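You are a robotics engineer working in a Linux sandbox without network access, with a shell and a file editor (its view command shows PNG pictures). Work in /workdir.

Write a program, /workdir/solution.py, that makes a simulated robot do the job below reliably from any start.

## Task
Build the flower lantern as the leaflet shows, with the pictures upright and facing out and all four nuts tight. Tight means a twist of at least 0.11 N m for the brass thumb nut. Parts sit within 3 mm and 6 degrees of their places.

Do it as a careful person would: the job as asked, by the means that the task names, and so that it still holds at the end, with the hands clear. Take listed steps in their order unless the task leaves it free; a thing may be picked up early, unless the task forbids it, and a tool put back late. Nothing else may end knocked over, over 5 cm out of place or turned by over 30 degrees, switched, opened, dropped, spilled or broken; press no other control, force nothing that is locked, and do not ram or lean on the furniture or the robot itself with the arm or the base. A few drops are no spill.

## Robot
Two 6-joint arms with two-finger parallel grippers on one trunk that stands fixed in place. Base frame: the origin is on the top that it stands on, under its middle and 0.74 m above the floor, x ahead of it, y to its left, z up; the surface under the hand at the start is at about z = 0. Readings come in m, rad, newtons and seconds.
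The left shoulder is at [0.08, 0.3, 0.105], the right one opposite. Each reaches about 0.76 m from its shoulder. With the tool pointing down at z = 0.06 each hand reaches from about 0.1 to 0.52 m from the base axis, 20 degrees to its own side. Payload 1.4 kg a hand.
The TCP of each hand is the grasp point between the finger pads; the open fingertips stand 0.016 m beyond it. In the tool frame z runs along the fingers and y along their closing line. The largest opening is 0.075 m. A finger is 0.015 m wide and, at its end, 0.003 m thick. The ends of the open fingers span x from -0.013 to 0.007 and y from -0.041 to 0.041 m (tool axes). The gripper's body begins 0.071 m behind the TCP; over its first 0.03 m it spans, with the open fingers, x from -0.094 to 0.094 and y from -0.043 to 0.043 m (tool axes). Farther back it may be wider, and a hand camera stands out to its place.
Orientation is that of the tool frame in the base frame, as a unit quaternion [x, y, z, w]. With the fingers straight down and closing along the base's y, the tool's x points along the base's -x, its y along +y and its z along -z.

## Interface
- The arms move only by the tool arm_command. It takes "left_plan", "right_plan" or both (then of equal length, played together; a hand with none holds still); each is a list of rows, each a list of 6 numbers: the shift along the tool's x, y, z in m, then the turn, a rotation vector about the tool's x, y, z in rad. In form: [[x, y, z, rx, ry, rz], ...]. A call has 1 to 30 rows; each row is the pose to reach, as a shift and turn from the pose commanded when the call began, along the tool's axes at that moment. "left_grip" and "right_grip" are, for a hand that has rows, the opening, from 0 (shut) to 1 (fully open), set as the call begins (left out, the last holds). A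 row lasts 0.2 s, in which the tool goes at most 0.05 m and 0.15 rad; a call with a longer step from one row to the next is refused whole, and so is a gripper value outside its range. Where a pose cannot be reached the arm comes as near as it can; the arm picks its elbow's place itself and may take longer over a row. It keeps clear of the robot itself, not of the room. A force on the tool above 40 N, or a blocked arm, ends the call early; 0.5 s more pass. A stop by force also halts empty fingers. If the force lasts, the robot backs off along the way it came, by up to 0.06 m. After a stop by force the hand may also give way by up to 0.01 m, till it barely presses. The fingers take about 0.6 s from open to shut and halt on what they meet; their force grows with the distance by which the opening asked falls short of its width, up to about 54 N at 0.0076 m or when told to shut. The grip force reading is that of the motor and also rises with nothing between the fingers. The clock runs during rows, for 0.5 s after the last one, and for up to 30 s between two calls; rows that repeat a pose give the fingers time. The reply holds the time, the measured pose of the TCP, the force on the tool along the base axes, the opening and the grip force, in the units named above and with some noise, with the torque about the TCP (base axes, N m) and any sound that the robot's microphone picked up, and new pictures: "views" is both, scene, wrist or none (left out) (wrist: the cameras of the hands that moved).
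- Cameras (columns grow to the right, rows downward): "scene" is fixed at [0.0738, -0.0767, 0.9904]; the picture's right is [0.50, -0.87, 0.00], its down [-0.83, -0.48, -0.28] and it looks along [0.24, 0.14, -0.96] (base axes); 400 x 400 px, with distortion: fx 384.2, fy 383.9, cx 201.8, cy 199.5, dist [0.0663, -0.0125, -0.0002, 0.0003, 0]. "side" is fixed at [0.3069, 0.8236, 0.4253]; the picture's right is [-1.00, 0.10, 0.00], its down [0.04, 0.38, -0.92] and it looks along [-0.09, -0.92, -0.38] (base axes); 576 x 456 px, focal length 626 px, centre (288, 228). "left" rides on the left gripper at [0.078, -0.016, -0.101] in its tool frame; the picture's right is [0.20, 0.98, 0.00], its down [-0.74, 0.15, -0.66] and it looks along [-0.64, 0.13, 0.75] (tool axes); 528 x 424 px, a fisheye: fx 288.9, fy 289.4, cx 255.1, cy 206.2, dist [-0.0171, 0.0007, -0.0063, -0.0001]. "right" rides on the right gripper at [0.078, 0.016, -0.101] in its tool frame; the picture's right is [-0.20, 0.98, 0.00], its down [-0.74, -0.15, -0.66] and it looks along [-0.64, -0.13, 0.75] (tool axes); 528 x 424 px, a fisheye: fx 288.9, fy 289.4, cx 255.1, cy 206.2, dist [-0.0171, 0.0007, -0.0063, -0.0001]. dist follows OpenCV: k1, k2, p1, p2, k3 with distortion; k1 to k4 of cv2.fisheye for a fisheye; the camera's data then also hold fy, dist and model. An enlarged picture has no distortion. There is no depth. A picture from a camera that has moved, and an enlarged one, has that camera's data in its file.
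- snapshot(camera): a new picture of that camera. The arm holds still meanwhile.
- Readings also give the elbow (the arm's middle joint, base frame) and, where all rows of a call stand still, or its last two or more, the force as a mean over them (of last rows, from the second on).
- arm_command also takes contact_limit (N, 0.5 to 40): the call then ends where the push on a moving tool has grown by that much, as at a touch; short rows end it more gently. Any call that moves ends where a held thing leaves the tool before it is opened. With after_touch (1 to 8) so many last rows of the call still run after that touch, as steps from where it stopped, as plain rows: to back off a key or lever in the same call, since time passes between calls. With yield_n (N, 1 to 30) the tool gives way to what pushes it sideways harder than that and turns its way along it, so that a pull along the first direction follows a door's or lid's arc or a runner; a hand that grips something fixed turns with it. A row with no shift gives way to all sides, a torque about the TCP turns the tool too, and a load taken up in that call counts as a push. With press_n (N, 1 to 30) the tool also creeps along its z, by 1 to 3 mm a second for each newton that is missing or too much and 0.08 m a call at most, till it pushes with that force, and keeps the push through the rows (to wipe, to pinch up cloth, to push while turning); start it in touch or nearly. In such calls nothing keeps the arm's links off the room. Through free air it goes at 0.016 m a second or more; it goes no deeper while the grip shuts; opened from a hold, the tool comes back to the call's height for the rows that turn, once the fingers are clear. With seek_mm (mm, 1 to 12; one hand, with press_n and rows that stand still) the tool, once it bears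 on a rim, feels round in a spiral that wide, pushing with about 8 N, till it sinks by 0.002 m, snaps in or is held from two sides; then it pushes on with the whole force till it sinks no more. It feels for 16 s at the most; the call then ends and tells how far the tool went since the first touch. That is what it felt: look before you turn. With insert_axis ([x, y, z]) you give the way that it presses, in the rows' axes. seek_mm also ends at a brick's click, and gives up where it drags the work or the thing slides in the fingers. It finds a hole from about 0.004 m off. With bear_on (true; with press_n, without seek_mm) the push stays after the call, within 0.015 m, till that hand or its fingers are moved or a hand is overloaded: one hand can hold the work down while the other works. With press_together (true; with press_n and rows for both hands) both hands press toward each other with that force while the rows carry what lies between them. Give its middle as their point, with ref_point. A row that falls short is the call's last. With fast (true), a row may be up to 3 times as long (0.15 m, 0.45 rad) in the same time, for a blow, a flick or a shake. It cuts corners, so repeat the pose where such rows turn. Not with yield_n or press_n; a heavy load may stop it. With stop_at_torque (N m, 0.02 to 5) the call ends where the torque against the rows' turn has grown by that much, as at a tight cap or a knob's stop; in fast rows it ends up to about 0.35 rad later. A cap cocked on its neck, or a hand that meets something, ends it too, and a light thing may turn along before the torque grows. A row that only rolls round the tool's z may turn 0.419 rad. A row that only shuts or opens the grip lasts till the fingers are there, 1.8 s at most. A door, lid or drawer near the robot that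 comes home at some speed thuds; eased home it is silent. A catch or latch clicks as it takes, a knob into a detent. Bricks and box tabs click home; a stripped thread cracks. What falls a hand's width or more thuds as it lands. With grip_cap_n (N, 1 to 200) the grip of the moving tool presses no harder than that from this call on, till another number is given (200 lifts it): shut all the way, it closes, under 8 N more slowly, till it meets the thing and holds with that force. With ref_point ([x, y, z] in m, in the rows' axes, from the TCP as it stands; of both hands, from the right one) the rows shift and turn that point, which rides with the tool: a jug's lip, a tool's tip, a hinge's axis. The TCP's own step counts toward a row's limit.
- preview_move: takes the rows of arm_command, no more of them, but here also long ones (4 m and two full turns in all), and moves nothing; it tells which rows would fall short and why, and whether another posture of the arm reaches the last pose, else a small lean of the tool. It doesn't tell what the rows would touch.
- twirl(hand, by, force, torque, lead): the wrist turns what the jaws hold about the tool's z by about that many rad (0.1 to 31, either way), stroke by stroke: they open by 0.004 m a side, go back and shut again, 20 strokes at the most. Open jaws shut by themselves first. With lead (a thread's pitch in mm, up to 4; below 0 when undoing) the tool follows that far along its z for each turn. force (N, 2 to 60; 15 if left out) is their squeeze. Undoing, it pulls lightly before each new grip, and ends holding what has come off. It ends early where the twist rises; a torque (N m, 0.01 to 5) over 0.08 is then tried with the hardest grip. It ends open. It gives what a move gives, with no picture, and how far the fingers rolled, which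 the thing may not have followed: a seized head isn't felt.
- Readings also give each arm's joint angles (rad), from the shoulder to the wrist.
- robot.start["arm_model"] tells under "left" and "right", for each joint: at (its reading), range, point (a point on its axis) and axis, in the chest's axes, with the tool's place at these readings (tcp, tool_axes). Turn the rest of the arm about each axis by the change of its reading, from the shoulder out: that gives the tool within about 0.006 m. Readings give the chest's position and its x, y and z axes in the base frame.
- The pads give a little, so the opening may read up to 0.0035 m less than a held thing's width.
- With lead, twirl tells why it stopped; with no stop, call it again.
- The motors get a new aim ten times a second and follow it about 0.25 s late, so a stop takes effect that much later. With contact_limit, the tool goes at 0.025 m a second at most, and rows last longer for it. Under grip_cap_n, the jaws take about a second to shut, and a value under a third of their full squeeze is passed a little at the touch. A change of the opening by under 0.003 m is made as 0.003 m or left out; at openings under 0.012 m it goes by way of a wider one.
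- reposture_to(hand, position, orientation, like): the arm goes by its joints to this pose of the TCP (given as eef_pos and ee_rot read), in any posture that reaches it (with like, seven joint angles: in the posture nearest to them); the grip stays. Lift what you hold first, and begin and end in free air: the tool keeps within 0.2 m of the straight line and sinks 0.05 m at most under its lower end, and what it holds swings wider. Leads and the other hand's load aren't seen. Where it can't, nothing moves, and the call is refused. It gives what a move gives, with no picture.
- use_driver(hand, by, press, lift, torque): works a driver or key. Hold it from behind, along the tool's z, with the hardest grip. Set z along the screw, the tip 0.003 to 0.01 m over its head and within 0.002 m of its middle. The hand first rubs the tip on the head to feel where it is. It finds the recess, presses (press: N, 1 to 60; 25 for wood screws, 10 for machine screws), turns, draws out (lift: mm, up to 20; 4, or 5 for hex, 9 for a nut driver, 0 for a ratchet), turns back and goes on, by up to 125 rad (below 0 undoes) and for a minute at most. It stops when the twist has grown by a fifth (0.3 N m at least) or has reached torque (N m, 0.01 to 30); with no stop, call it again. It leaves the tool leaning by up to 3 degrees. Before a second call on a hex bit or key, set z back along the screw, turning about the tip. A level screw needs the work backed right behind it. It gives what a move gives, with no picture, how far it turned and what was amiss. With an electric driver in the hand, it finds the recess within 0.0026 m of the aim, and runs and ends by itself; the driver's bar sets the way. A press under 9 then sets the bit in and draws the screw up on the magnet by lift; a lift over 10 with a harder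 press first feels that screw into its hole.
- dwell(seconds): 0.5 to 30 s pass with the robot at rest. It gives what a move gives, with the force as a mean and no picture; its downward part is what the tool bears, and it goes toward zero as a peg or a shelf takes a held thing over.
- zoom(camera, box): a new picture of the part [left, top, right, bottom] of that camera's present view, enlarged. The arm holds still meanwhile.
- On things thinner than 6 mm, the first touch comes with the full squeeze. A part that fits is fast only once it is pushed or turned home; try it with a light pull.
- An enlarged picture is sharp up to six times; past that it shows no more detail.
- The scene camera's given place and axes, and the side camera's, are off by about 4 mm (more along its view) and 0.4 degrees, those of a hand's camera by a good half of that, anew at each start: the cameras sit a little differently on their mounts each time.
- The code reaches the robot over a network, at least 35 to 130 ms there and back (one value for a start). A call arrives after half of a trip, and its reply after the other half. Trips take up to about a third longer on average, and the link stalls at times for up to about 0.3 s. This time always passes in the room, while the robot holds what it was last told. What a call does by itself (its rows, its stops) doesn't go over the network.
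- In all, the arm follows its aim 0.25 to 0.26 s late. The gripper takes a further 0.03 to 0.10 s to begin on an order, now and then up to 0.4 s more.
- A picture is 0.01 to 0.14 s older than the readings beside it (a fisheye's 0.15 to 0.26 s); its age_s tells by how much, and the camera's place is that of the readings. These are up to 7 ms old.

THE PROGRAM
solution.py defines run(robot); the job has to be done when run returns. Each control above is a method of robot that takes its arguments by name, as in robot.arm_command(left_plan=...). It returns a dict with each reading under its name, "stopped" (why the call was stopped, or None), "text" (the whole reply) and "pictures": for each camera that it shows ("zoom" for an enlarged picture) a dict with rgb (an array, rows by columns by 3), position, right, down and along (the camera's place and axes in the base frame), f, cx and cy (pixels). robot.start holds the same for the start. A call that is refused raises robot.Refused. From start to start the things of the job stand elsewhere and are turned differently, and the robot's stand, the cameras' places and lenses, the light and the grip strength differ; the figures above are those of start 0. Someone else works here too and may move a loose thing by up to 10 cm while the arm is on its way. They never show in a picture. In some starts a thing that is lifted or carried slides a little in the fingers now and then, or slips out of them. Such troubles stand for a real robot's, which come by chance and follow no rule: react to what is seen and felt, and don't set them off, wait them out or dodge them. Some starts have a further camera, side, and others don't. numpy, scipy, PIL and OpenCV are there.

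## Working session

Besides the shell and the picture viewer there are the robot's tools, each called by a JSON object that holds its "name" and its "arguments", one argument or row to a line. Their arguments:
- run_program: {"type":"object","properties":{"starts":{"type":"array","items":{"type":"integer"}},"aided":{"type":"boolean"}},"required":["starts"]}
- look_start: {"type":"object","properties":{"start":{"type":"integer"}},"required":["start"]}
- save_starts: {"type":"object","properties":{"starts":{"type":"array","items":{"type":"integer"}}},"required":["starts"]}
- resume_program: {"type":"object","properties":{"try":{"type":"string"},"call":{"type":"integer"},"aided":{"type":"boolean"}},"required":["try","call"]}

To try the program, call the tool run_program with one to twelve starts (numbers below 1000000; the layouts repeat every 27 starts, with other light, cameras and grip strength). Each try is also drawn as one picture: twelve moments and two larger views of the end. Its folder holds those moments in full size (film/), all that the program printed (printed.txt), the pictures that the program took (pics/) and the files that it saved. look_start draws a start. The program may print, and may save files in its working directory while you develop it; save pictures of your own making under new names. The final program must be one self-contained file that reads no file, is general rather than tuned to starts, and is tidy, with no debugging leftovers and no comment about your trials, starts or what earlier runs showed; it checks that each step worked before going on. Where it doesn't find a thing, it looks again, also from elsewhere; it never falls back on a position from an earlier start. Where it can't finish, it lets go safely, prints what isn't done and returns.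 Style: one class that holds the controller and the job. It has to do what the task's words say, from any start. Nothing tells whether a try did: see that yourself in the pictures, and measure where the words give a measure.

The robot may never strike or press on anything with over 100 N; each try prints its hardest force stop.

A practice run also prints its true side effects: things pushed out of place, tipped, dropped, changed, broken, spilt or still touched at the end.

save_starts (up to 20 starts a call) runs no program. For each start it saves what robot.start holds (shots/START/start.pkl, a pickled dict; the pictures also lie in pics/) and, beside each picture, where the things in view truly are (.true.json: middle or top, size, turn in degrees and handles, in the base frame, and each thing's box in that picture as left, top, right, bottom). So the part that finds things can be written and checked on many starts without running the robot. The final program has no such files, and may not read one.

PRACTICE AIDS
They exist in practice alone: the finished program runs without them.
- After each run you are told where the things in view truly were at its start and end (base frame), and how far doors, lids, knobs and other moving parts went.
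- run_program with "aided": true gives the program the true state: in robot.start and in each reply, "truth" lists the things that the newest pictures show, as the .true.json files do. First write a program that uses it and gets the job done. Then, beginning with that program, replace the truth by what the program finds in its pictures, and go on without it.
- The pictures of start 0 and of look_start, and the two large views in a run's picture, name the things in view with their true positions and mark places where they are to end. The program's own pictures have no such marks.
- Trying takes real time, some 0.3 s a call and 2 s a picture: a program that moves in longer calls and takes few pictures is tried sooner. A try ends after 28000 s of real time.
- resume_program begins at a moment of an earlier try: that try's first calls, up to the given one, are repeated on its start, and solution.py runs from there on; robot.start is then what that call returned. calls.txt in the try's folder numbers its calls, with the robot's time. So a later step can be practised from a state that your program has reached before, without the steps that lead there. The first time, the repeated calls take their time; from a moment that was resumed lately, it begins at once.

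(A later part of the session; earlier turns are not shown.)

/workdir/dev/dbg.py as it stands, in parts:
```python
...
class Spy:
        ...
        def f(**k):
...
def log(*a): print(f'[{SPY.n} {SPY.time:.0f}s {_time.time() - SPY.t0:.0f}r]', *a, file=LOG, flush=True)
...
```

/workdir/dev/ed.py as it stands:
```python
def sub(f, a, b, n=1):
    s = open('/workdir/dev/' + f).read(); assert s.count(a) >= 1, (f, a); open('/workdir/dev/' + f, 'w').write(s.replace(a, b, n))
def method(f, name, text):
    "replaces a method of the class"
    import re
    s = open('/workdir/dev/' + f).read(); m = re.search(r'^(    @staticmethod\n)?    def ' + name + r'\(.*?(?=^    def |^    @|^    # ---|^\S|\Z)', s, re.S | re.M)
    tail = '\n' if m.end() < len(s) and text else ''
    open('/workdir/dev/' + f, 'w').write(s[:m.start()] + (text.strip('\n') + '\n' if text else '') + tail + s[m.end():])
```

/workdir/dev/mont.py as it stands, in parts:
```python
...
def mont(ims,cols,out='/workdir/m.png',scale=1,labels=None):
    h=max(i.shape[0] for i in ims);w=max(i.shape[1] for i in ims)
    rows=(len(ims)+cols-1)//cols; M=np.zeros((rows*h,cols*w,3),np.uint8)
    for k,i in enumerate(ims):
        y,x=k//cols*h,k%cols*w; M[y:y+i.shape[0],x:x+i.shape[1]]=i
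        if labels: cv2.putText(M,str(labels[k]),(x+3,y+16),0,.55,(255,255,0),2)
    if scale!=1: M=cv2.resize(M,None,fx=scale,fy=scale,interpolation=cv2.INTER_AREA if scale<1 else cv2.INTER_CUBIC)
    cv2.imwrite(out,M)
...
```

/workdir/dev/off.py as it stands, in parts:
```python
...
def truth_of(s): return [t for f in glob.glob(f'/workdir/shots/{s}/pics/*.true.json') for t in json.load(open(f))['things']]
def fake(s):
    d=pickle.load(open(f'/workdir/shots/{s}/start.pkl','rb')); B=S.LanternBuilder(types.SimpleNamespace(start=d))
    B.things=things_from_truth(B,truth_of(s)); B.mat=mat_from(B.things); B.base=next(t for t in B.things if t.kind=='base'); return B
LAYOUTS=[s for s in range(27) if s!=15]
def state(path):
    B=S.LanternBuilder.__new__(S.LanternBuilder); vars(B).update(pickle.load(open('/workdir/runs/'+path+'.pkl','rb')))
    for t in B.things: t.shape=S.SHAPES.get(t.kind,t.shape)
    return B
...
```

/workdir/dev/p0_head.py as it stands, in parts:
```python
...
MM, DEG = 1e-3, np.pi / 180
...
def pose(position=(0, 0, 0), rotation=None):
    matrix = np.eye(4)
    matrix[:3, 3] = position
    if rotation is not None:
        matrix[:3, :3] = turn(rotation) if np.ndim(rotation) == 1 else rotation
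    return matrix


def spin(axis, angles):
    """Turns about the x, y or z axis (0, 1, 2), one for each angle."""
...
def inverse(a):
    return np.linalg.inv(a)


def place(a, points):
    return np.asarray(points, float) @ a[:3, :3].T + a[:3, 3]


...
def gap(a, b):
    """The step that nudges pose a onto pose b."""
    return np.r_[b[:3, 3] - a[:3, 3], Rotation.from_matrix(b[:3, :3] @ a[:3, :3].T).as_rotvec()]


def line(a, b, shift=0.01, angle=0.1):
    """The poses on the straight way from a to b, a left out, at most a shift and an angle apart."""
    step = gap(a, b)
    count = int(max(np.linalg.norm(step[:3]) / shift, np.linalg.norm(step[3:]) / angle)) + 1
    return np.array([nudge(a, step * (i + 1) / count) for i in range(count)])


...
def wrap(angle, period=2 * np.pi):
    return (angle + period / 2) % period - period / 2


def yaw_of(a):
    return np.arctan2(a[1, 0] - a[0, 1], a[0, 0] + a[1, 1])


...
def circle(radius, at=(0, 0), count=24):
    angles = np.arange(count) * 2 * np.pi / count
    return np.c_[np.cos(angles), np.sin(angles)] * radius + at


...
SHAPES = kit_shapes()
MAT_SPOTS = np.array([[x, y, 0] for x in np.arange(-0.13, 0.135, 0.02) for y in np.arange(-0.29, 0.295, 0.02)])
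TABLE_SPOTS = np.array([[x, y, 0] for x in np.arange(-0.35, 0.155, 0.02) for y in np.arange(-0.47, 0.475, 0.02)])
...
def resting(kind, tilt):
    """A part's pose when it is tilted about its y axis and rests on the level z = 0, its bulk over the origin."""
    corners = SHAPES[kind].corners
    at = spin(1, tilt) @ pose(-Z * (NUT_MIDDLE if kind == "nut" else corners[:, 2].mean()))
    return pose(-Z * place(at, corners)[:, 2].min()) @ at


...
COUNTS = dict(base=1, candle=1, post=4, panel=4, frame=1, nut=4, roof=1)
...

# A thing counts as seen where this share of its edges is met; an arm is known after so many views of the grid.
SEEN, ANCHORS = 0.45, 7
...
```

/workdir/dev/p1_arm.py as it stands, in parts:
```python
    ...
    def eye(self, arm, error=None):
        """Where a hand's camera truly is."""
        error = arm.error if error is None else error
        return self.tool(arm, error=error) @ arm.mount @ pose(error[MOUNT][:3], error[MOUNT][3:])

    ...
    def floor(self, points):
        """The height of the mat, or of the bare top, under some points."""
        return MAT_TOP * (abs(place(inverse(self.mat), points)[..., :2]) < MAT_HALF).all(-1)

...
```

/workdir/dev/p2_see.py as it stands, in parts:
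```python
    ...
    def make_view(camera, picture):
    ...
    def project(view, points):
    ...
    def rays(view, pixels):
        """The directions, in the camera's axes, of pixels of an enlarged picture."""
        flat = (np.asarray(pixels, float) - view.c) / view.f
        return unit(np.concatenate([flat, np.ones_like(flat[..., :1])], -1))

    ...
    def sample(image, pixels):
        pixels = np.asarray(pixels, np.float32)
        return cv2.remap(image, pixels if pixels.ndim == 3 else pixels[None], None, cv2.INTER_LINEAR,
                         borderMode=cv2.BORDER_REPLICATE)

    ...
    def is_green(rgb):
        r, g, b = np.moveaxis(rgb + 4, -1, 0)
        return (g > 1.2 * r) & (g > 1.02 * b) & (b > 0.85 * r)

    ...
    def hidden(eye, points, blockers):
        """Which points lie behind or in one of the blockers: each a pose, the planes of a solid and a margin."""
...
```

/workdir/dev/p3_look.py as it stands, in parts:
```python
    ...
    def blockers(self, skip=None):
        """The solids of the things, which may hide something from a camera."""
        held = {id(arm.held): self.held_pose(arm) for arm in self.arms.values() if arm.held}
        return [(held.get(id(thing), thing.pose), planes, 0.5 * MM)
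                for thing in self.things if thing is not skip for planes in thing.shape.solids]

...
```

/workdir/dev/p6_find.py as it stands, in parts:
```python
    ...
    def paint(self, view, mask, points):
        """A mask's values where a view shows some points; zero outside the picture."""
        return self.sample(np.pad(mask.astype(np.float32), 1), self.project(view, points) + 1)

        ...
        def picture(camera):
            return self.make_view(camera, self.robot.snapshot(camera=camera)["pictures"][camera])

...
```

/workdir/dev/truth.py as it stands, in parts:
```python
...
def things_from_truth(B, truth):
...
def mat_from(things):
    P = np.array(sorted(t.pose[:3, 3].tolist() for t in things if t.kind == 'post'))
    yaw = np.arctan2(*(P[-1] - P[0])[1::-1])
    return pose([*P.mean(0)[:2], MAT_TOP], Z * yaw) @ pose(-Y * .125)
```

```bash
cd /workdir/dev; cat mont.py; ls ../runs/026_start*/state*; cat > t20.py <<'E'
from off import *
s=sys.argv[1]
B=state(glob.glob(f'/workdir/runs/026_start{s}/state*.pkl')[0].split('runs/')[1][:-4])
print(len(B.views),[ (v.camera,tuple(v.size),int(v.f[0])) for v in B.views])
ims=[np.clip(v.rgb,0,255).astype(np.uint8)[::-1,::-1,::-1].copy() for v in B.views]
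ims=[cv2.resize(i,(380,380)) for i in ims]
while len(ims)%5: ims.append(ims[0]*0)
cv2.imwrite('/workdir/m.png',np.vstack([np.hstack(ims[i:i+5]) for i in range(0,len(ims),5)]))
E
python3 t20.py 55
```

```text
import sys,cv2,numpy as np,glob
def mont(ims,cols,out='/workdir/m.png',scale=1,labels=None):
    h=max(i.shape[0] for i in ims);w=max(i.shape[1] for i in ims)
    rows=(len(ims)+cols-1)//cols; M=np.zeros((rows*h,cols*w,3),np.uint8)
    for k,i in enumerate(ims):
        y,x=k//cols*h,k%cols*w; M[y:y+i.shape[0],x:x+i.shape[1]]=i
        if labels: cv2.putText(M,str(labels[k]),(x+3,y+16),0,.55,(255,255,0),2)
    if scale!=1: M=cv2.resize(M,None,fx=scale,fy=scale,interpolation=cv2.INTER_AREA if scale<1 else cv2.INTER_CUBIC)
    cv2.imwrite(out,M)
if __name__=='__main__':
    d=sys.argv[1]; cols=int(sys.argv[2]); sc=float(sys.argv[3])
    fs=[f for p in sys.argv[4:] for f in sorted(glob.glob(f'/workdir/runs/{d}*/{p if "/" in p else "pics/"+p}*.png'))]
    mont([cv2.imread(f) for f in fs],cols,scale=sc,labels=[f.split('/')[-1][:-4] for f in fs])
../runs/026_start55/state63.pkl
../runs/026_start59/state69.pkl
../runs/026_start63/state64.pkl
../runs/026_start67/state47.pkl
../runs/026_start70/state47.pkl
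../runs/026_start76/state64.pkl
../runs/026_start79/state69.pkl
18 [('left', (np.int64(528), np.int64(528)), 315), ('left', (np.int64(528), np.int64(528)), 314), ('left', (np.int64(528), np.int64(528)), 315), ('left', (np.int64(528), np.int64(528)), 313), ('left', (np.int64(528), np.int64(528)), 315), ('left', (np.int64(528), np.int64(528)), 314), ('left', (np.int64(528), np.int64(528)), 315), ('right', (np.int64(528), np.int64(528)), 313), ('right', (np.int64(528), np.int64(528)), 315), ('right', (np.int64(528), np.int64(528)), 314), ('right', (np.int64(528), np.int64(528)), 310), ('right', (np.int64(528), np.int64(528)), 312), ('right', (np.int64(528), np.int64(528)), 311), ('right', (np.int64(528), np.int64(528)), 313), ('right', (np.int64(528), np.int64(528)), 315), ('right', (np.int64(528), np.int64(528)), 312), ('right', (np.int64(528), np.int64(528)), 314), ('left', (np.int64(528), np.int64(528)), 315)]
```

View /workdir/m.png

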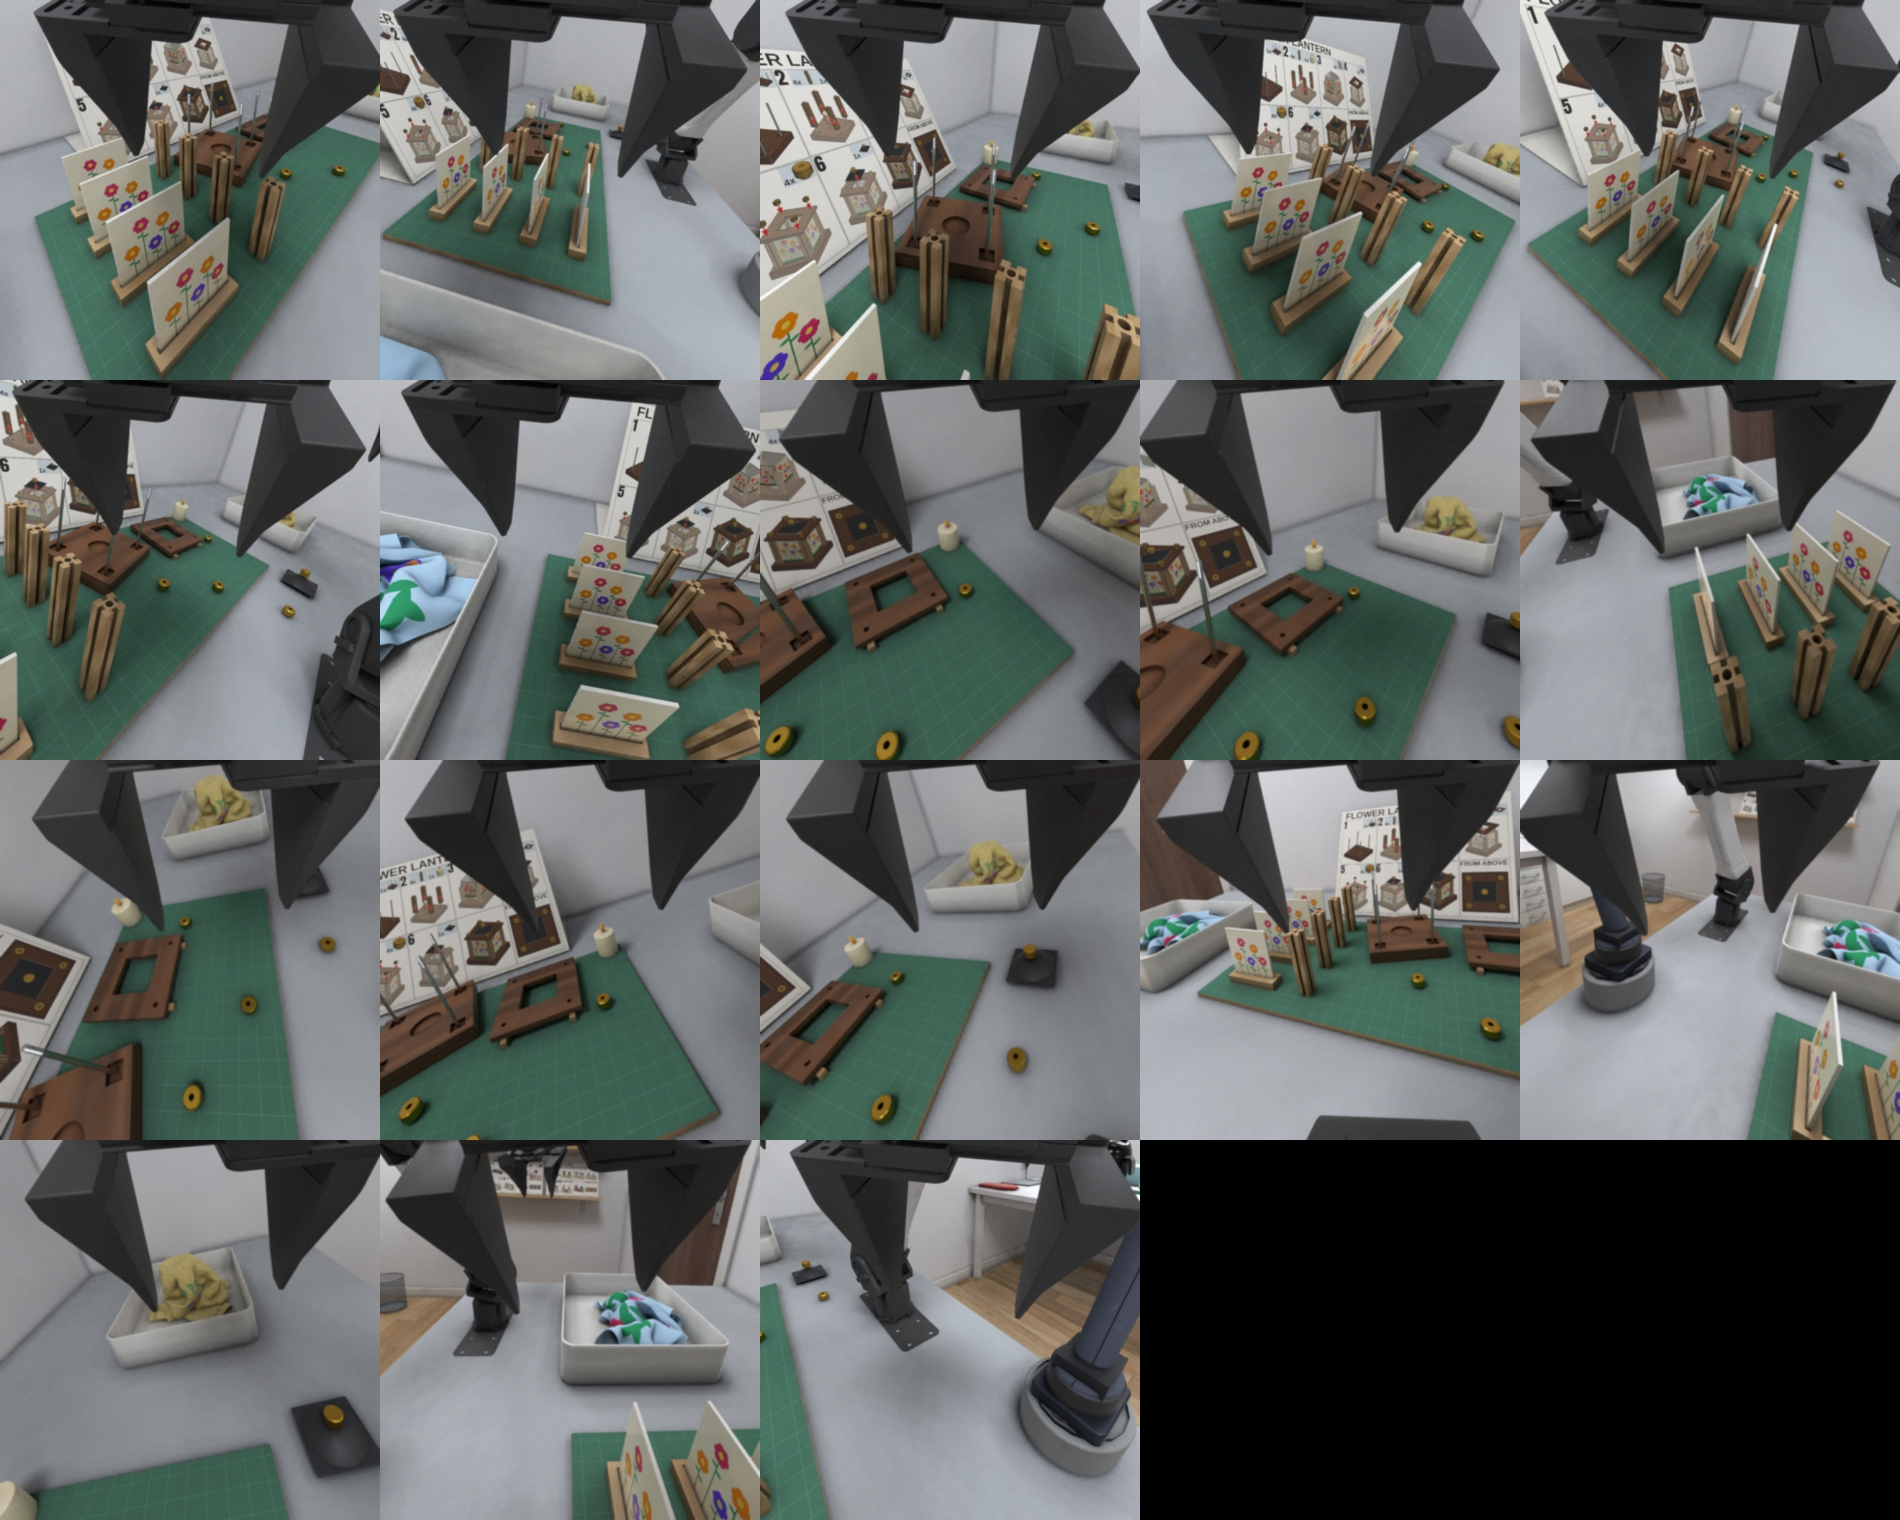

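```bash
cd /workdir/dev; cat > t21.py <<'E'
from off import *
names=set()
for s in LAYOUTS:
    T=list({(t['name'],tuple(t['centre'])):t for t in truth_of(s)}.values()); B=fake(s)
    out=[]
    for t in T:
        if any(t['name'].endswith(k) for k in COUNTS): continue
        names.add(t['name'])
        if t['centre'][0]>.7 or t['centre'][2]<0 or 'tray' not in t['name'] and 'bin' not in t['name'] and 'basket' not in t['name'] and 'tub' not in t['name']: continue
        at=pose(t['centre'],Z*t['yaw']*DEG)
        d=min((np.linalg.norm(np.maximum(abs(place(inverse(at),p.pose[:3,3])[:2])-np.array(t['size'][:2])/2,0)),p.kind) for p in B.things if p.kind in COUNTS)
        out.append(f"{t['name']} {np.round(place(inverse(B.mat),t['centre'])[:2],2)} {t['size']} yaw{t['yaw']:.0f} d={d[0]:.3f} {d[1]}")
    print(s,B.mat[:2,3],' | '.join(out))
print(names)
E
python3 t21.py
```

```text
0 [0.32 0.1 ] 
1 [ 0.37 -0.25] 
2 [0.37 0.05] 
3 [0.32 0.1 ] 
4 [0.33 0.11] 
5 [0.32 0.1 ] 
6 [0.36 0.1 ] 
7 [0.31 0.1 ] 
8 [ 0.37 -0.25] 
9 [ 0.37 -0.24] 
10 [ 0.37 -0.25] 
11 [ 0.37 -0.15] 
12 [0.32 0.11] 
13 [ 0.37 -0.25] 
14 [ 0.38 -0.25] 
16 [ 0.37 -0.34] 
17 [0.32 0.1 ] 
18 [0.37 0.1 ] 
19 [0.37 0.1 ] 
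20 [0.37 0.1 ] 
21 [ 0.37 -0.25] 
22 [ 0.37 -0.15] 
23 [ 0.37 -0.25] 
24 [ 0.38 -0.15] 
25 [0.32 0.1 ] 
26 [ 0.37 -0.25] 
set()
```

```bash
cd /workdir/dev; cat > t22.py <<'E'
from off import *
ims=[]
for s in LAYOUTS:
    B=fake(s); v=B.make_view('scene',B.robot.start['pictures']['scene'])
    g=np.stack(np.meshgrid(np.arange(.72,-.1,-.004),np.arange(.85,-.95,-.004),[0.03],indexing='ij'),-1)[:,:,0]
    im=np.dstack([B.paint(v,v.rgb[...,c],g) for c in (2,1,0)]).clip(0,255).astype(np.uint8).copy()
    for t in B.things:
        if t.kind in('nut','roof','candle'): cv2.circle(im,(int((.85-t.pose[1,3])/.004),int((.72-t.pose[0,3])/.004)),3,(0,0,255),1)
    ims.append(im)
mont(ims,4,labels=LAYOUTS)
E
python3 t22.py
```

```text
(no output)
```

View /workdir/m.png

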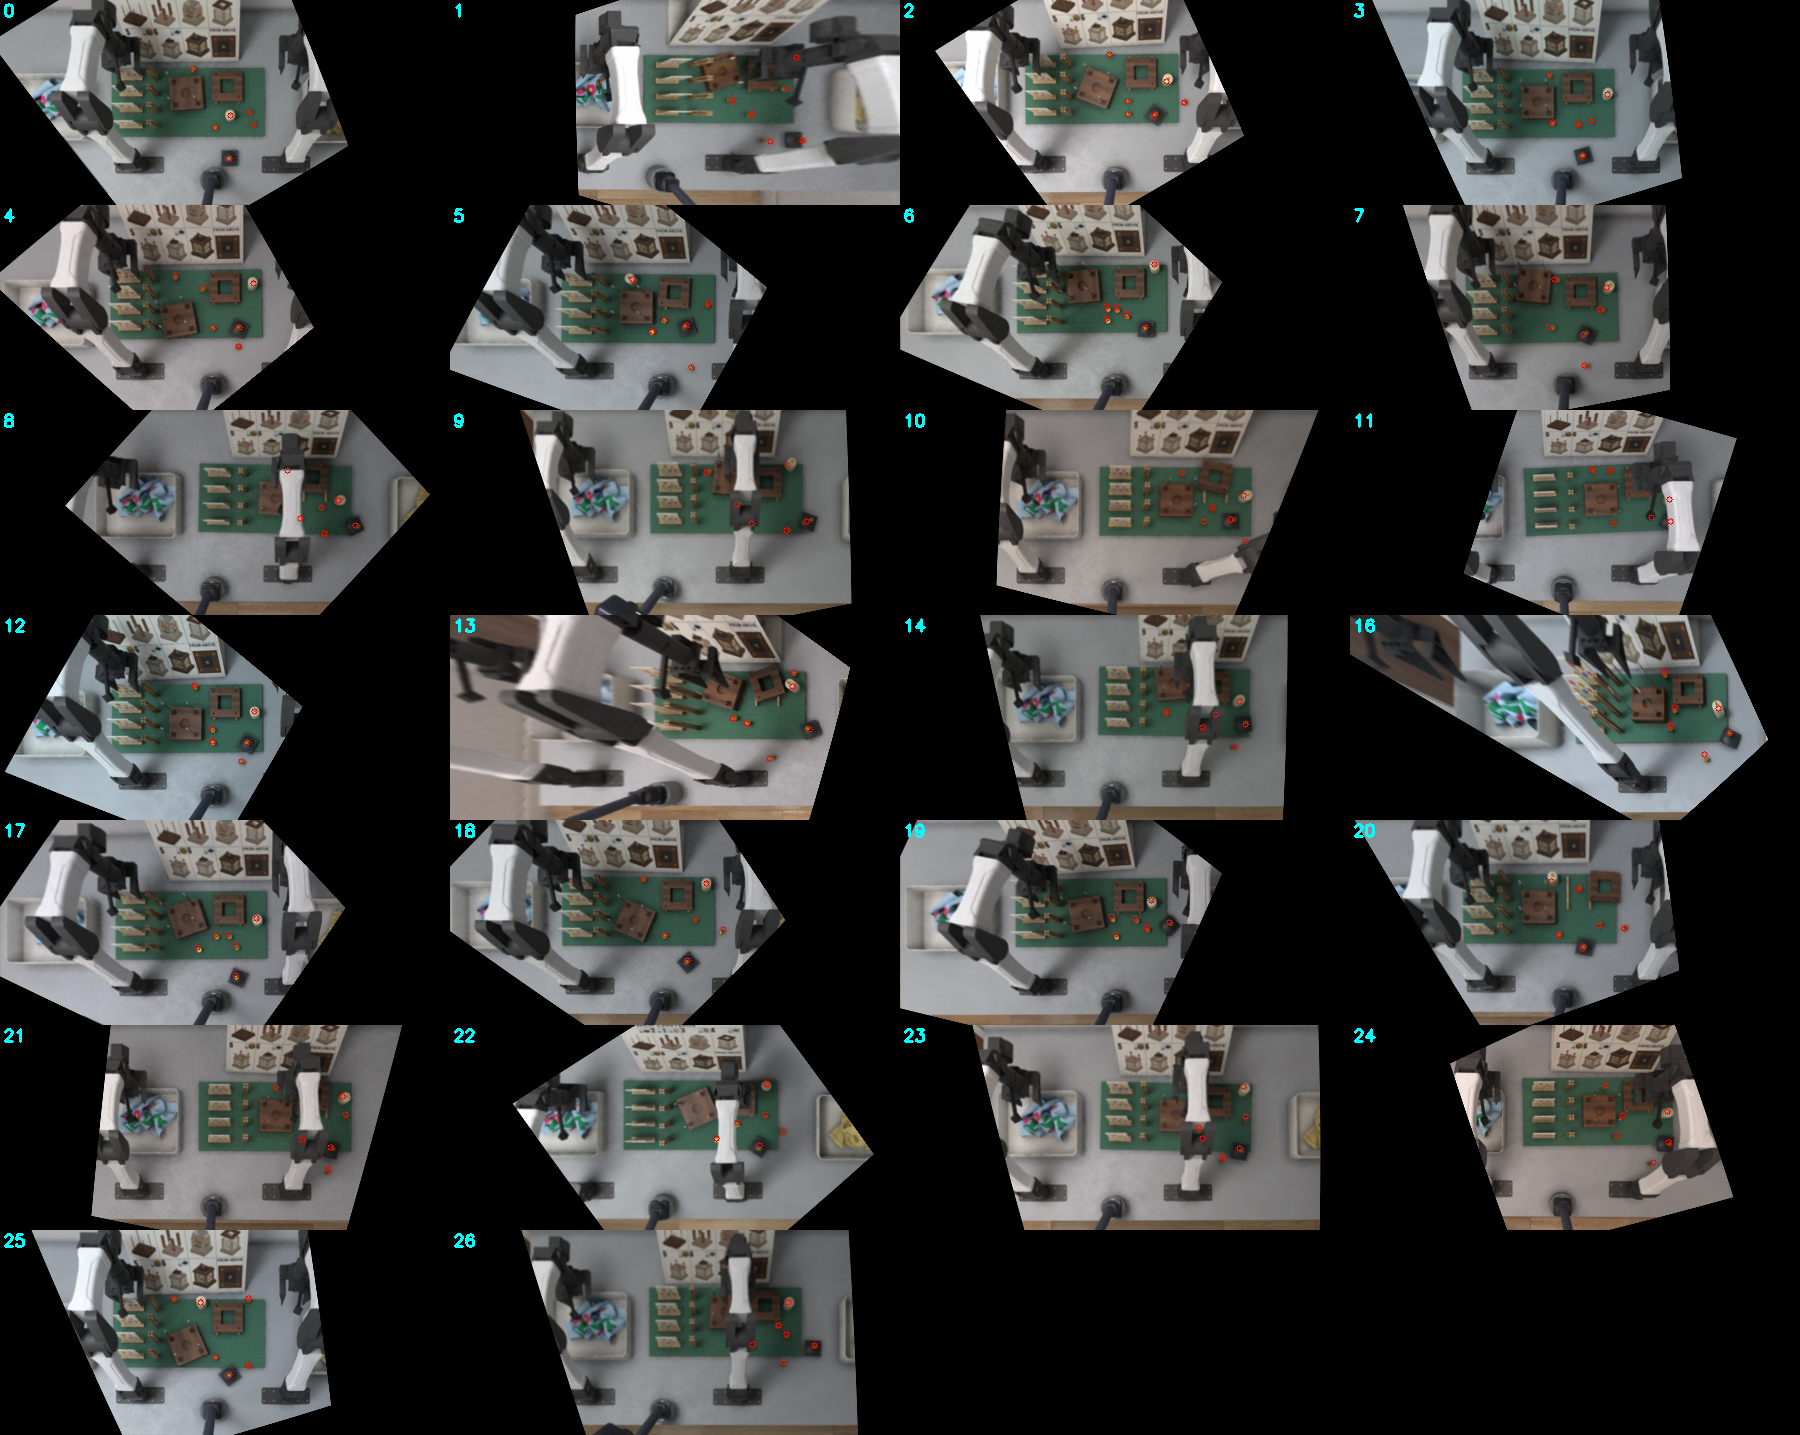

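```bash
cd /workdir/dev; cat > t23.py <<'E'
from off import *
def loaded(f):
    B=state(f.split('runs/')[1][:-4])
    T=list({(x['name'], round(x['centre'][0], 2), round(x['centre'][1], 2)): x for x in B.truth}.values())
    things=things_from_truth(B,T); m=mat_from(things)
    for t in things: t.pose=B.mat@inverse(m)@t.pose
    return B,things,m
if __name__=='__main__':
  import matplotlib; matplotlib.use('Agg'); import matplotlib.pyplot as P
  fig,ax=P.subplots(4,4,figsize=(19,16)); ax=ax.ravel()
  cols=dict(base='brown',frame='red',post='orange',panel='magenta',candle='blue',nut='gold',roof='k',stand='pink',mat='g',table='c')
  for n,f in enumerate(sorted(glob.glob('/workdir/runs/026_start*/state*.pkl'))):
    B,things,m=loaded(f); B.things=things
    print(f[-24:],gap(m,B.mat)[:2]*1e3,gap(m,B.mat)[5]/DEG,len(things))
    for v in B.views:
        sp=place(B.mat,MAT_SPOTS); c=B.sample(v.rgb,B.project(v,sp))[0]; ok=B.is_green(c)&(B.paint(v,np.ones(v.size[::-1]),sp)[0]>.99)
        if ok.sum()<20: continue
        ref=np.median(c[ok],0); 
        if v is B.views[0] or v is B.views[8]: print('   ',v.camera,ref)
        for t in things+[Record(kind='mat'),Record(kind='table')]:
            if t.kind not in cols: continue
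            if t.kind=='mat': pts=sp
            elif t.kind=='table': pts=place(B.mat,TABLE_SPOTS); pts=pts[(B.floor(pts)==0)&(abs(TABLE_SPOTS[:,1])<.36)&(pts[:,0]>.15)&(TABLE_SPOTS[:,0]<.12)]
            else:
                d=t.shape.dots; d=d.mean(0)+(d-d.mean(0))*(.7 if t.kind!='frame' else .95); pts=place(t.pose,d[B.rng.permutation(len(d))[:40]])
            pts=pts[~B.hidden(v.pose[:3,3],pts,B.blockers(t)+v.hand)]
            if not len(pts): continue
            pts=pts[B.paint(v,np.ones(v.size[::-1]),pts)[0]>.99][:40]
            if not len(pts): continue
            L=np.log((B.sample(v.rgb,B.project(v,pts))[0]+4)/(ref+4))
            ax[2*n].plot(L[:,0]-L[:,1],L[:,1]-L[:,2],'.',ms=2,color=cols[t.kind]); ax[2*n+1].plot(L[:,0]-L[:,2],L.mean(1),'.',ms=2,color=cols[t.kind])
    ax[2*n].axis([-.2,1.5,-.5,1.8]); ax[2*n+1].axis([-.3,2.6,-1.4,1.4]); ax[2*n].grid(); ax[2*n+1].grid()
  P.tight_layout(); P.savefig('/workdir/m.png',dpi=95)
E
python3 t23.py
```

```text
Traceback (most recent call last):
  File "/workdir/dev/t23.py", line 9, in <module>
    import matplotlib; matplotlib.use('Agg'); import matplotlib.pyplot as P
    ^^^^^^^^^^^^^^^^^
ModuleNotFoundError: No module named 'matplotlib'
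```

```bash
cd /workdir/dev; python3 - <<'E'
s=open('t23.py').read()
s=s.replace("  import matplotlib; matplotlib.use('Agg'); import matplotlib.pyplot as P\n  fig,ax=P.subplots(4,4,figsize=(19,16)); ax=ax.ravel()\n","""  class Ax:
    def __init__(s,r):
        s.r=r; s.im=np.full((400,450,3),255,np.uint8)
        for x in np.arange(-2,3,.5):
            cv2.line(s.im,s.p(x,-9),s.p(x,9),(210,)*3); cv2.line(s.im,s.p(-9,x),s.p(9,x),(210,)*3); cv2.putText(s.im,str(x),(s.p(x,0)[0],395),0,.4,0); cv2.putText(s.im,str(x),(0,s.p(0,x)[1]),0,.4,0)
    def p(s,x,y): return int((x-s.r[0])/(s.r[1]-s.r[0])*450),int(400-(y-s.r[2])/(s.r[3]-s.r[2])*400)
    def plot(s,xs,ys,_,ms,color):
        for x,y in zip(xs,ys): cv2.circle(s.im,s.p(x,y),1,color,-1)
  ax=[Ax([[-.2,1.8,-.5,1.8],[-.3,2.8,-1.4,1.4]][i%2]) for i in range(14)]
""").replace("dict(base='brown',frame='red',post='orange',panel='magenta',candle='blue',nut='gold',roof='k',stand='pink',mat='g',table='c')","dict(base=(0,0,150),frame=(0,0,255),post=(0,140,255),panel=(255,0,255),candle=(255,0,0),nut=(0,220,220),roof=(0,0,0),stand=(180,160,255),mat=(0,160,0),table=(200,200,0))")
s=s[:s.index("    ax[2*n].axis")]+"  mont([a.im for a in ax],4)\n"
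open('t23.py','w').write(s)
E
python3 t23.py
```

```text
/026_start55/state63.pkl [-1. 14.] 0.0 25
    left [ 68.24 106.67  91.15]
    right [53.57 82.8  70.22]
/026_start59/state69.pkl [ 5. -4.] 0.0 25
    left [ 75.47 111.37  92.17]
/026_start63/state64.pkl [ 3. -8.] 0.0 25
    left [ 82.5  122.68  99.06]
    right [ 74.93 115.97  95.58]
/026_start67/state47.pkl [  7. -10.] 0.0 25
    right [60.59 90.74 73.15]
    right [64.29 94.36 75.75]
/026_start70/state47.pkl [-3.3  -2.01] 0.40319054877082233 25
    right [59.41 85.05 70.75]
    right [ 70.88 102.51  85.58]
/026_start76/state64.pkl [ 3. -2.] 0.0 25
    left [ 68.15 100.32  82.25]
    right [ 72.84 107.57  86.74]
/026_start79/state69.pkl [ 1. -4.] 0.5 25
    left [64.33 99.31 83.48]
    left [ 67.18 102.87  87.72]
```

View /workdir/m.png

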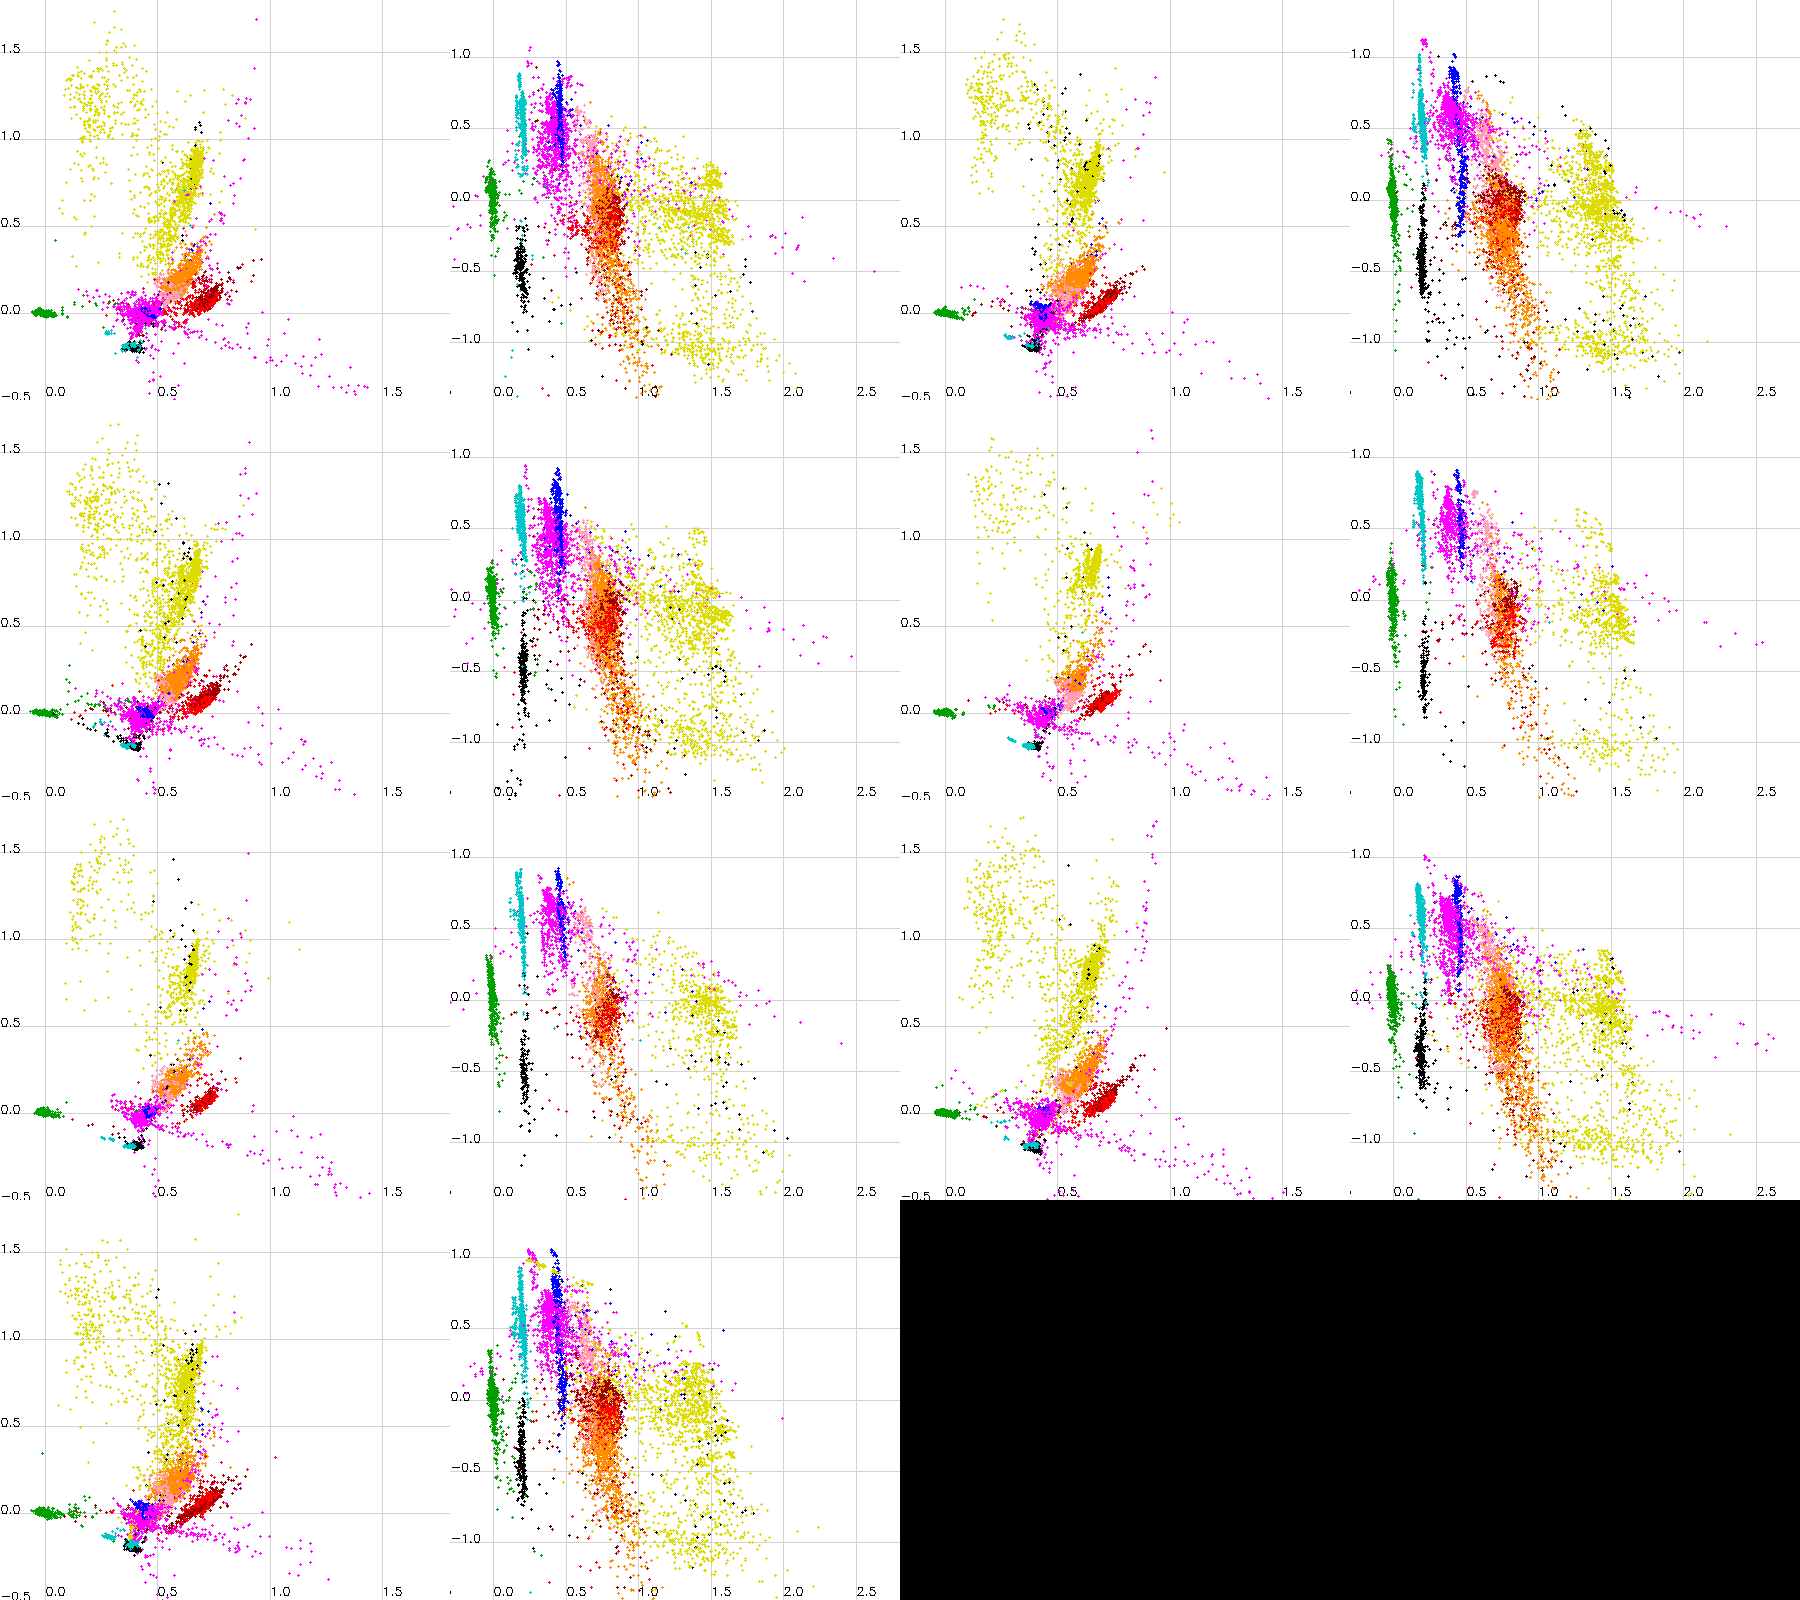

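```bash
cd /workdir/dev; cp p*_*.py bak/; python3 - <<'E'
from off import *
for s in (0,1,2,8,20,10,13):
    T={t['name']:t for t in truth_of(s)}
    print(s,[(n.split()[-1],t['foot_top_z'],t['tilt']) for n,t in T.items() if n.endswith(('panel','frame','post','roof'))])
E
cat >> p6_find.py <<'E'

    # ------------------------------------------------------------------ DETECT

    def keep(self, view, green):
        """Keeps a picture for the search, its pixels labelled by the material whose colour is the nearest."""
        r, g, b = np.moveaxis(np.log((view.rgb + 4) / (green + 4)), -1, 0)
        tints = np.dstack([r - g, g - b, (r + g + b) / 20])[:, :, None]
        view.labels = np.argmin(((tints - np.array(list(TINTS.values()), np.float32)) ** 2).sum(-1), -1).astype(np.int8)
        self.mask(view, view.hand + self.blockers())
        self.views.append(view)

    def mask(self, view, blockers):
        """Strikes the pixels that show some solids out of a kept picture."""
        pixels = (np.mgrid[:132, :132].T.reshape(-1, 2) + 0.5) * view.size / 132 - 0.5
        ends = place(view.pose, self.rays(view, pixels))
        covered = self.hidden(view.pose[:3, 3], ends, [(at, planes, margin + 1.5 * MM) for at, planes, margin in blockers])
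        view.labels[cv2.resize(covered.reshape(132, 132).astype(np.uint8), view.size, interpolation=cv2.INTER_NEAREST) > 0] = -1

    def votes(self, view, material, points):
        """For some points: whether a kept picture shows them in a material's colour, and whether it shows them at all."""
        masks = np.dstack([view.labels == list(TINTS).index(material), view.labels >= 0]).astype(np.float32)
        return np.moveaxis(self.sample(np.pad(masks, ((1, 1), (1, 1), (0, 0))), self.project(view, points) + 1), -1, 0)

    def candidates(self, kind, sign):
        """The poses at which a thing's shape best fits the space that has its colour in the kept pictures, with scores."""
        step, (low, high) = 0.004, (TABLE_SPOTS.min(0), TABLE_SPOTS.max(0))
        cells = place(self.mat, np.stack(np.meshgrid(*[np.arange(low[i], high[i], step) for i in (0, 1)], [0], indexing="ij"), -1)[:, :, 0])
        cells[..., 2] = self.floor(cells)
        yaws, scores = np.arange(0, sign.period, 6) * DEG, 0
        offsets = np.moveaxis(np.mgrid[-24:25, -24:25, :1], 0, -1).reshape(-1, 3) * step
        for height in sign.heights:
            hits, seen = sum(self.votes(view, sign.material, cells + Z * height) for view in self.views)
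            share, layers = (hits - 0.3 * seen) / (seen + 1), []
            for yaw in yaws:
                local = np.c_[place(inverse(spin(2, yaw) @ sign.rest), offsets + Z * height), np.ones(len(offsets))].T
                outside = np.min([(planes @ local).max(0) for planes in SHAPES[kind].solids], axis=0).reshape(49, 49)
                inner, ring = outside < step / 2, (outside > step) & (outside < 3.5 * step)
                layers.append(cv2.filter2D(share, -1, inner / inner.sum(), borderType=cv2.BORDER_CONSTANT)
                              - 0.7 * cv2.filter2D(np.maximum(share, 0), -1, ring / ring.sum(), borderType=cv2.BORDER_CONSTANT))
            scores = scores + np.array(layers) / len(sign.heights)
        best = scores.max(0)
        return [(best[i, j], pose(cells[i, j], Z * (yaws[scores[:, i, j].argmax()] + yaw_of(self.mat))) @ sign.rest)
                for i, j in np.argwhere((best == ndimage.maximum_filter(best, 9)) & (best > 0.06))]
E
python3 - <<'E'
from ed import *
sub('p0_head.py','''# A thing counts as seen''','''

def sign(material, heights, period, rest=np.eye(4)):
    """What gives a thing away in one of its resting poses: its material at some heights, and its turn that repeats."""
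    return Record(material=material, heights=heights, period=period, rest=rest)


# Colours as logarithms of their ratios to the mat's green: red over green, green over blue, and weighted brightness.
TINTS = dict(mat=(0, 0, 0), table=(0.38, -0.19, 0.07), slate=(0.39, -0.2, -0.07), cream=(0.43, 0.0, 0.07),
             beech=(0.58, 0.19, -0.01), walnut=(0.71, 0.07, -0.02), brass=(0.55, 0.6, -0.03))
SIGNS = dict(
    base=[sign("walnut", [0.02], 90)],
    panel=[sign("cream", [0.03, 0.06, 0.09], 180, pose(Z * 0.003))],
    post=[sign("beech", [0.025, 0.055, 0.085], 1), sign("beech", [0.01], 180, resting("post", np.pi / 2))],
    frame=[sign("walnut", [0.013], 90, pose(Z * 0.009))],
    rails=[sign("beech", [0.005], 180)],
    candle=[sign("cream", [0.012, 0.032], 1)],
    roof=[sign("slate", [0.008], 90)],
    nut=[sign("brass", [0.008], 1)])

# A thing counts as seen''')
E
cat > t24.py <<'E'
from t23 import *
for f in sorted(glob.glob('/workdir/runs/026_start*/state*.pkl'))[:int(sys.argv[1])]:
    B,things,m=loaded(f); views,B.views=B.views[:int(sys.argv[2])],[]; t0=time.time()
    for v in views:
        g=v.rgb[B.is_green(v.rgb)]; ref=np.median(g,0) if len(g)>5000 else ref
        B.keep(v,ref)
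    print(f[-24:],round(time.time()-t0,1))
    for kind,signs in SIGNS.items():
        t0=time.time(); out=[]
        for k,sg in enumerate(signs):
          for sc,at in sorted(B.candidates(kind,sg),key=lambda c:-c[0])[:COUNTS.get(kind,1)+2]:
            t=min((t for t in things if t.kind==kind),key=lambda t:np.linalg.norm((t.pose-at)[:2,3]))
            out.append(f'{"L" if k else ""}{sc:.2f}:{np.linalg.norm((t.pose-at)[:2,3])*1e3:.0f}'+(f'/{wrap(yaw_of(at)-yaw_of(t.pose),sg.period*DEG)/DEG:.0f}' if sg.period>1 else ''))
        new=[t for t in things if t.kind in (kind,dict(panel='stand').get(kind))]
        for v in B.views: B.mask(v,[(t.pose,p,0) for t in new for p in t.shape.solids])
        print('  ',kind,' '.join(out),f'({time.time()-t0:.1f}s)')
E
python3 t24.py 3 30
```

```text
0 [('post', [0.009, 0.111], 0), ('panel', [0.009, 0.104], 3), ('frame', [0.018, 0.026], 0), ('roof', [0.0, 0.041], 0)]
1 [('post', [0.009, 0.111], 0), ('panel', [0.009, 0.104], 3), ('frame', [0.018, 0.026], 0), ('roof', [0.0, 0.041], 0)]
2 [('post', [0.009, 0.111], 0), ('panel', [0.009, 0.104], 3), ('frame', [0.018, 0.026], 0), ('roof', [0.009, 0.05], 0)]
8 [('post', [0.009, 0.111], 0), ('panel', [0.009, 0.104], 3), ('frame', [0.018, 0.026], 0), ('roof', [-0.002, 0.055], 11)]
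20 [('post', [0.009, 0.111], 0), ('panel', [0.009, 0.104], 3), ('frame', [0.008, 0.027], 5), ('roof', [-0.002, 0.054], 12)]
10 [('post', [0.009, 0.111], 0), ('panel', [0.009, 0.104], 3), ('frame', [0.018, 0.026], 0), ('roof', [0.009, 0.05], 0)]
13 [('post', [0.009, 0.111], 0), ('panel', [0.009, 0.104], 3), ('frame', [0.018, 0.026], 0), ('roof', [-0.002, 0.053], 9)]
/026_start55/state63.pkl 1.9
   base 0.42:0/-1 0.29:161/-19 (0.4s)
   panel 0.41:6/0 0.36:2/0 0.35:4/-6 0.30:3/0 0.18:46/48 0.13:39/84 (1.0s)
   post 0.46:2 0.45:4 0.41:4 0.39:2 0.08:73 0.06:77 L0.28:89/54 L0.24:90/6 L0.19:78/30 L0.18:46/30 L0.16:86/0 L0.15:35/-66 (0.6s)
   frame 0.57:3/0 0.13:86/0 0.10:86/-6 (0.4s)
   rails  (0.3s)
   candle 0.45:1 0.08:93 (0.2s)
   roof 0.54:4/-1 0.37:339/-1 0.36:294/-1 (0.3s)
   nut 0.57:0 0.50:2 0.47:1 0.40:1 (0.5s)
/026_start59/state69.pkl 1.6
   base 0.56:3/0 0.30:156/0 0.06:186/0 (0.4s)
   panel 0.37:7/0 0.32:4/0 0.32:7/-6 0.27:4/0 0.17:46/-90 0.17:43/84 (1.0s)
   post 0.47:2 0.44:2 0.44:2 0.41:2 0.08:72 L0.25:16/-18 L0.22:51/-12 L0.20:9/-90 L0.20:47/0 L0.18:20/-36 L0.16:13/-12 (0.8s)
   frame 0.57:1/-3 0.12:85/3 0.07:83/3 (0.4s)
   rails 0.11:3/0 (0.4s)
   candle 0.49:1 0.07:394 0.06:431 (0.3s)
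   roof 0.45:1/1 0.44:295/-17 0.42:221/-17 (0.3s)
   nut 0.57:1 0.54:2 0.51:0 0.41:1 (0.5s)
/026_start63/state64.pkl 1.7
   base 0.43:4/-1 0.27:51/-7 0.27:148/5 (0.4s)
   panel 0.39:3/0 0.37:2/0 0.31:3/0 0.30:2/0 0.20:34/0 0.18:58/0 (1.1s)
   post 0.47:4 0.46:2 0.45:2 0.43:2 0.14:39 0.07:61 L0.25:9/-90 L0.20:89/54 L0.20:16/-30 L0.19:9/-90 L0.16:78/30 L0.15:18/-48 (0.6s)
   frame 0.57:3/0 0.14:86/0 0.13:86/0 (0.3s)
   rails  (0.3s)
   candle 0.48:1 0.08:67 (0.2s)
   roof 0.48:2/-1 0.35:309/17 0.33:360/17 (0.3s)
   nut 0.48:1 0.48:2 0.46:2 0.45:0 (0.5s)
```

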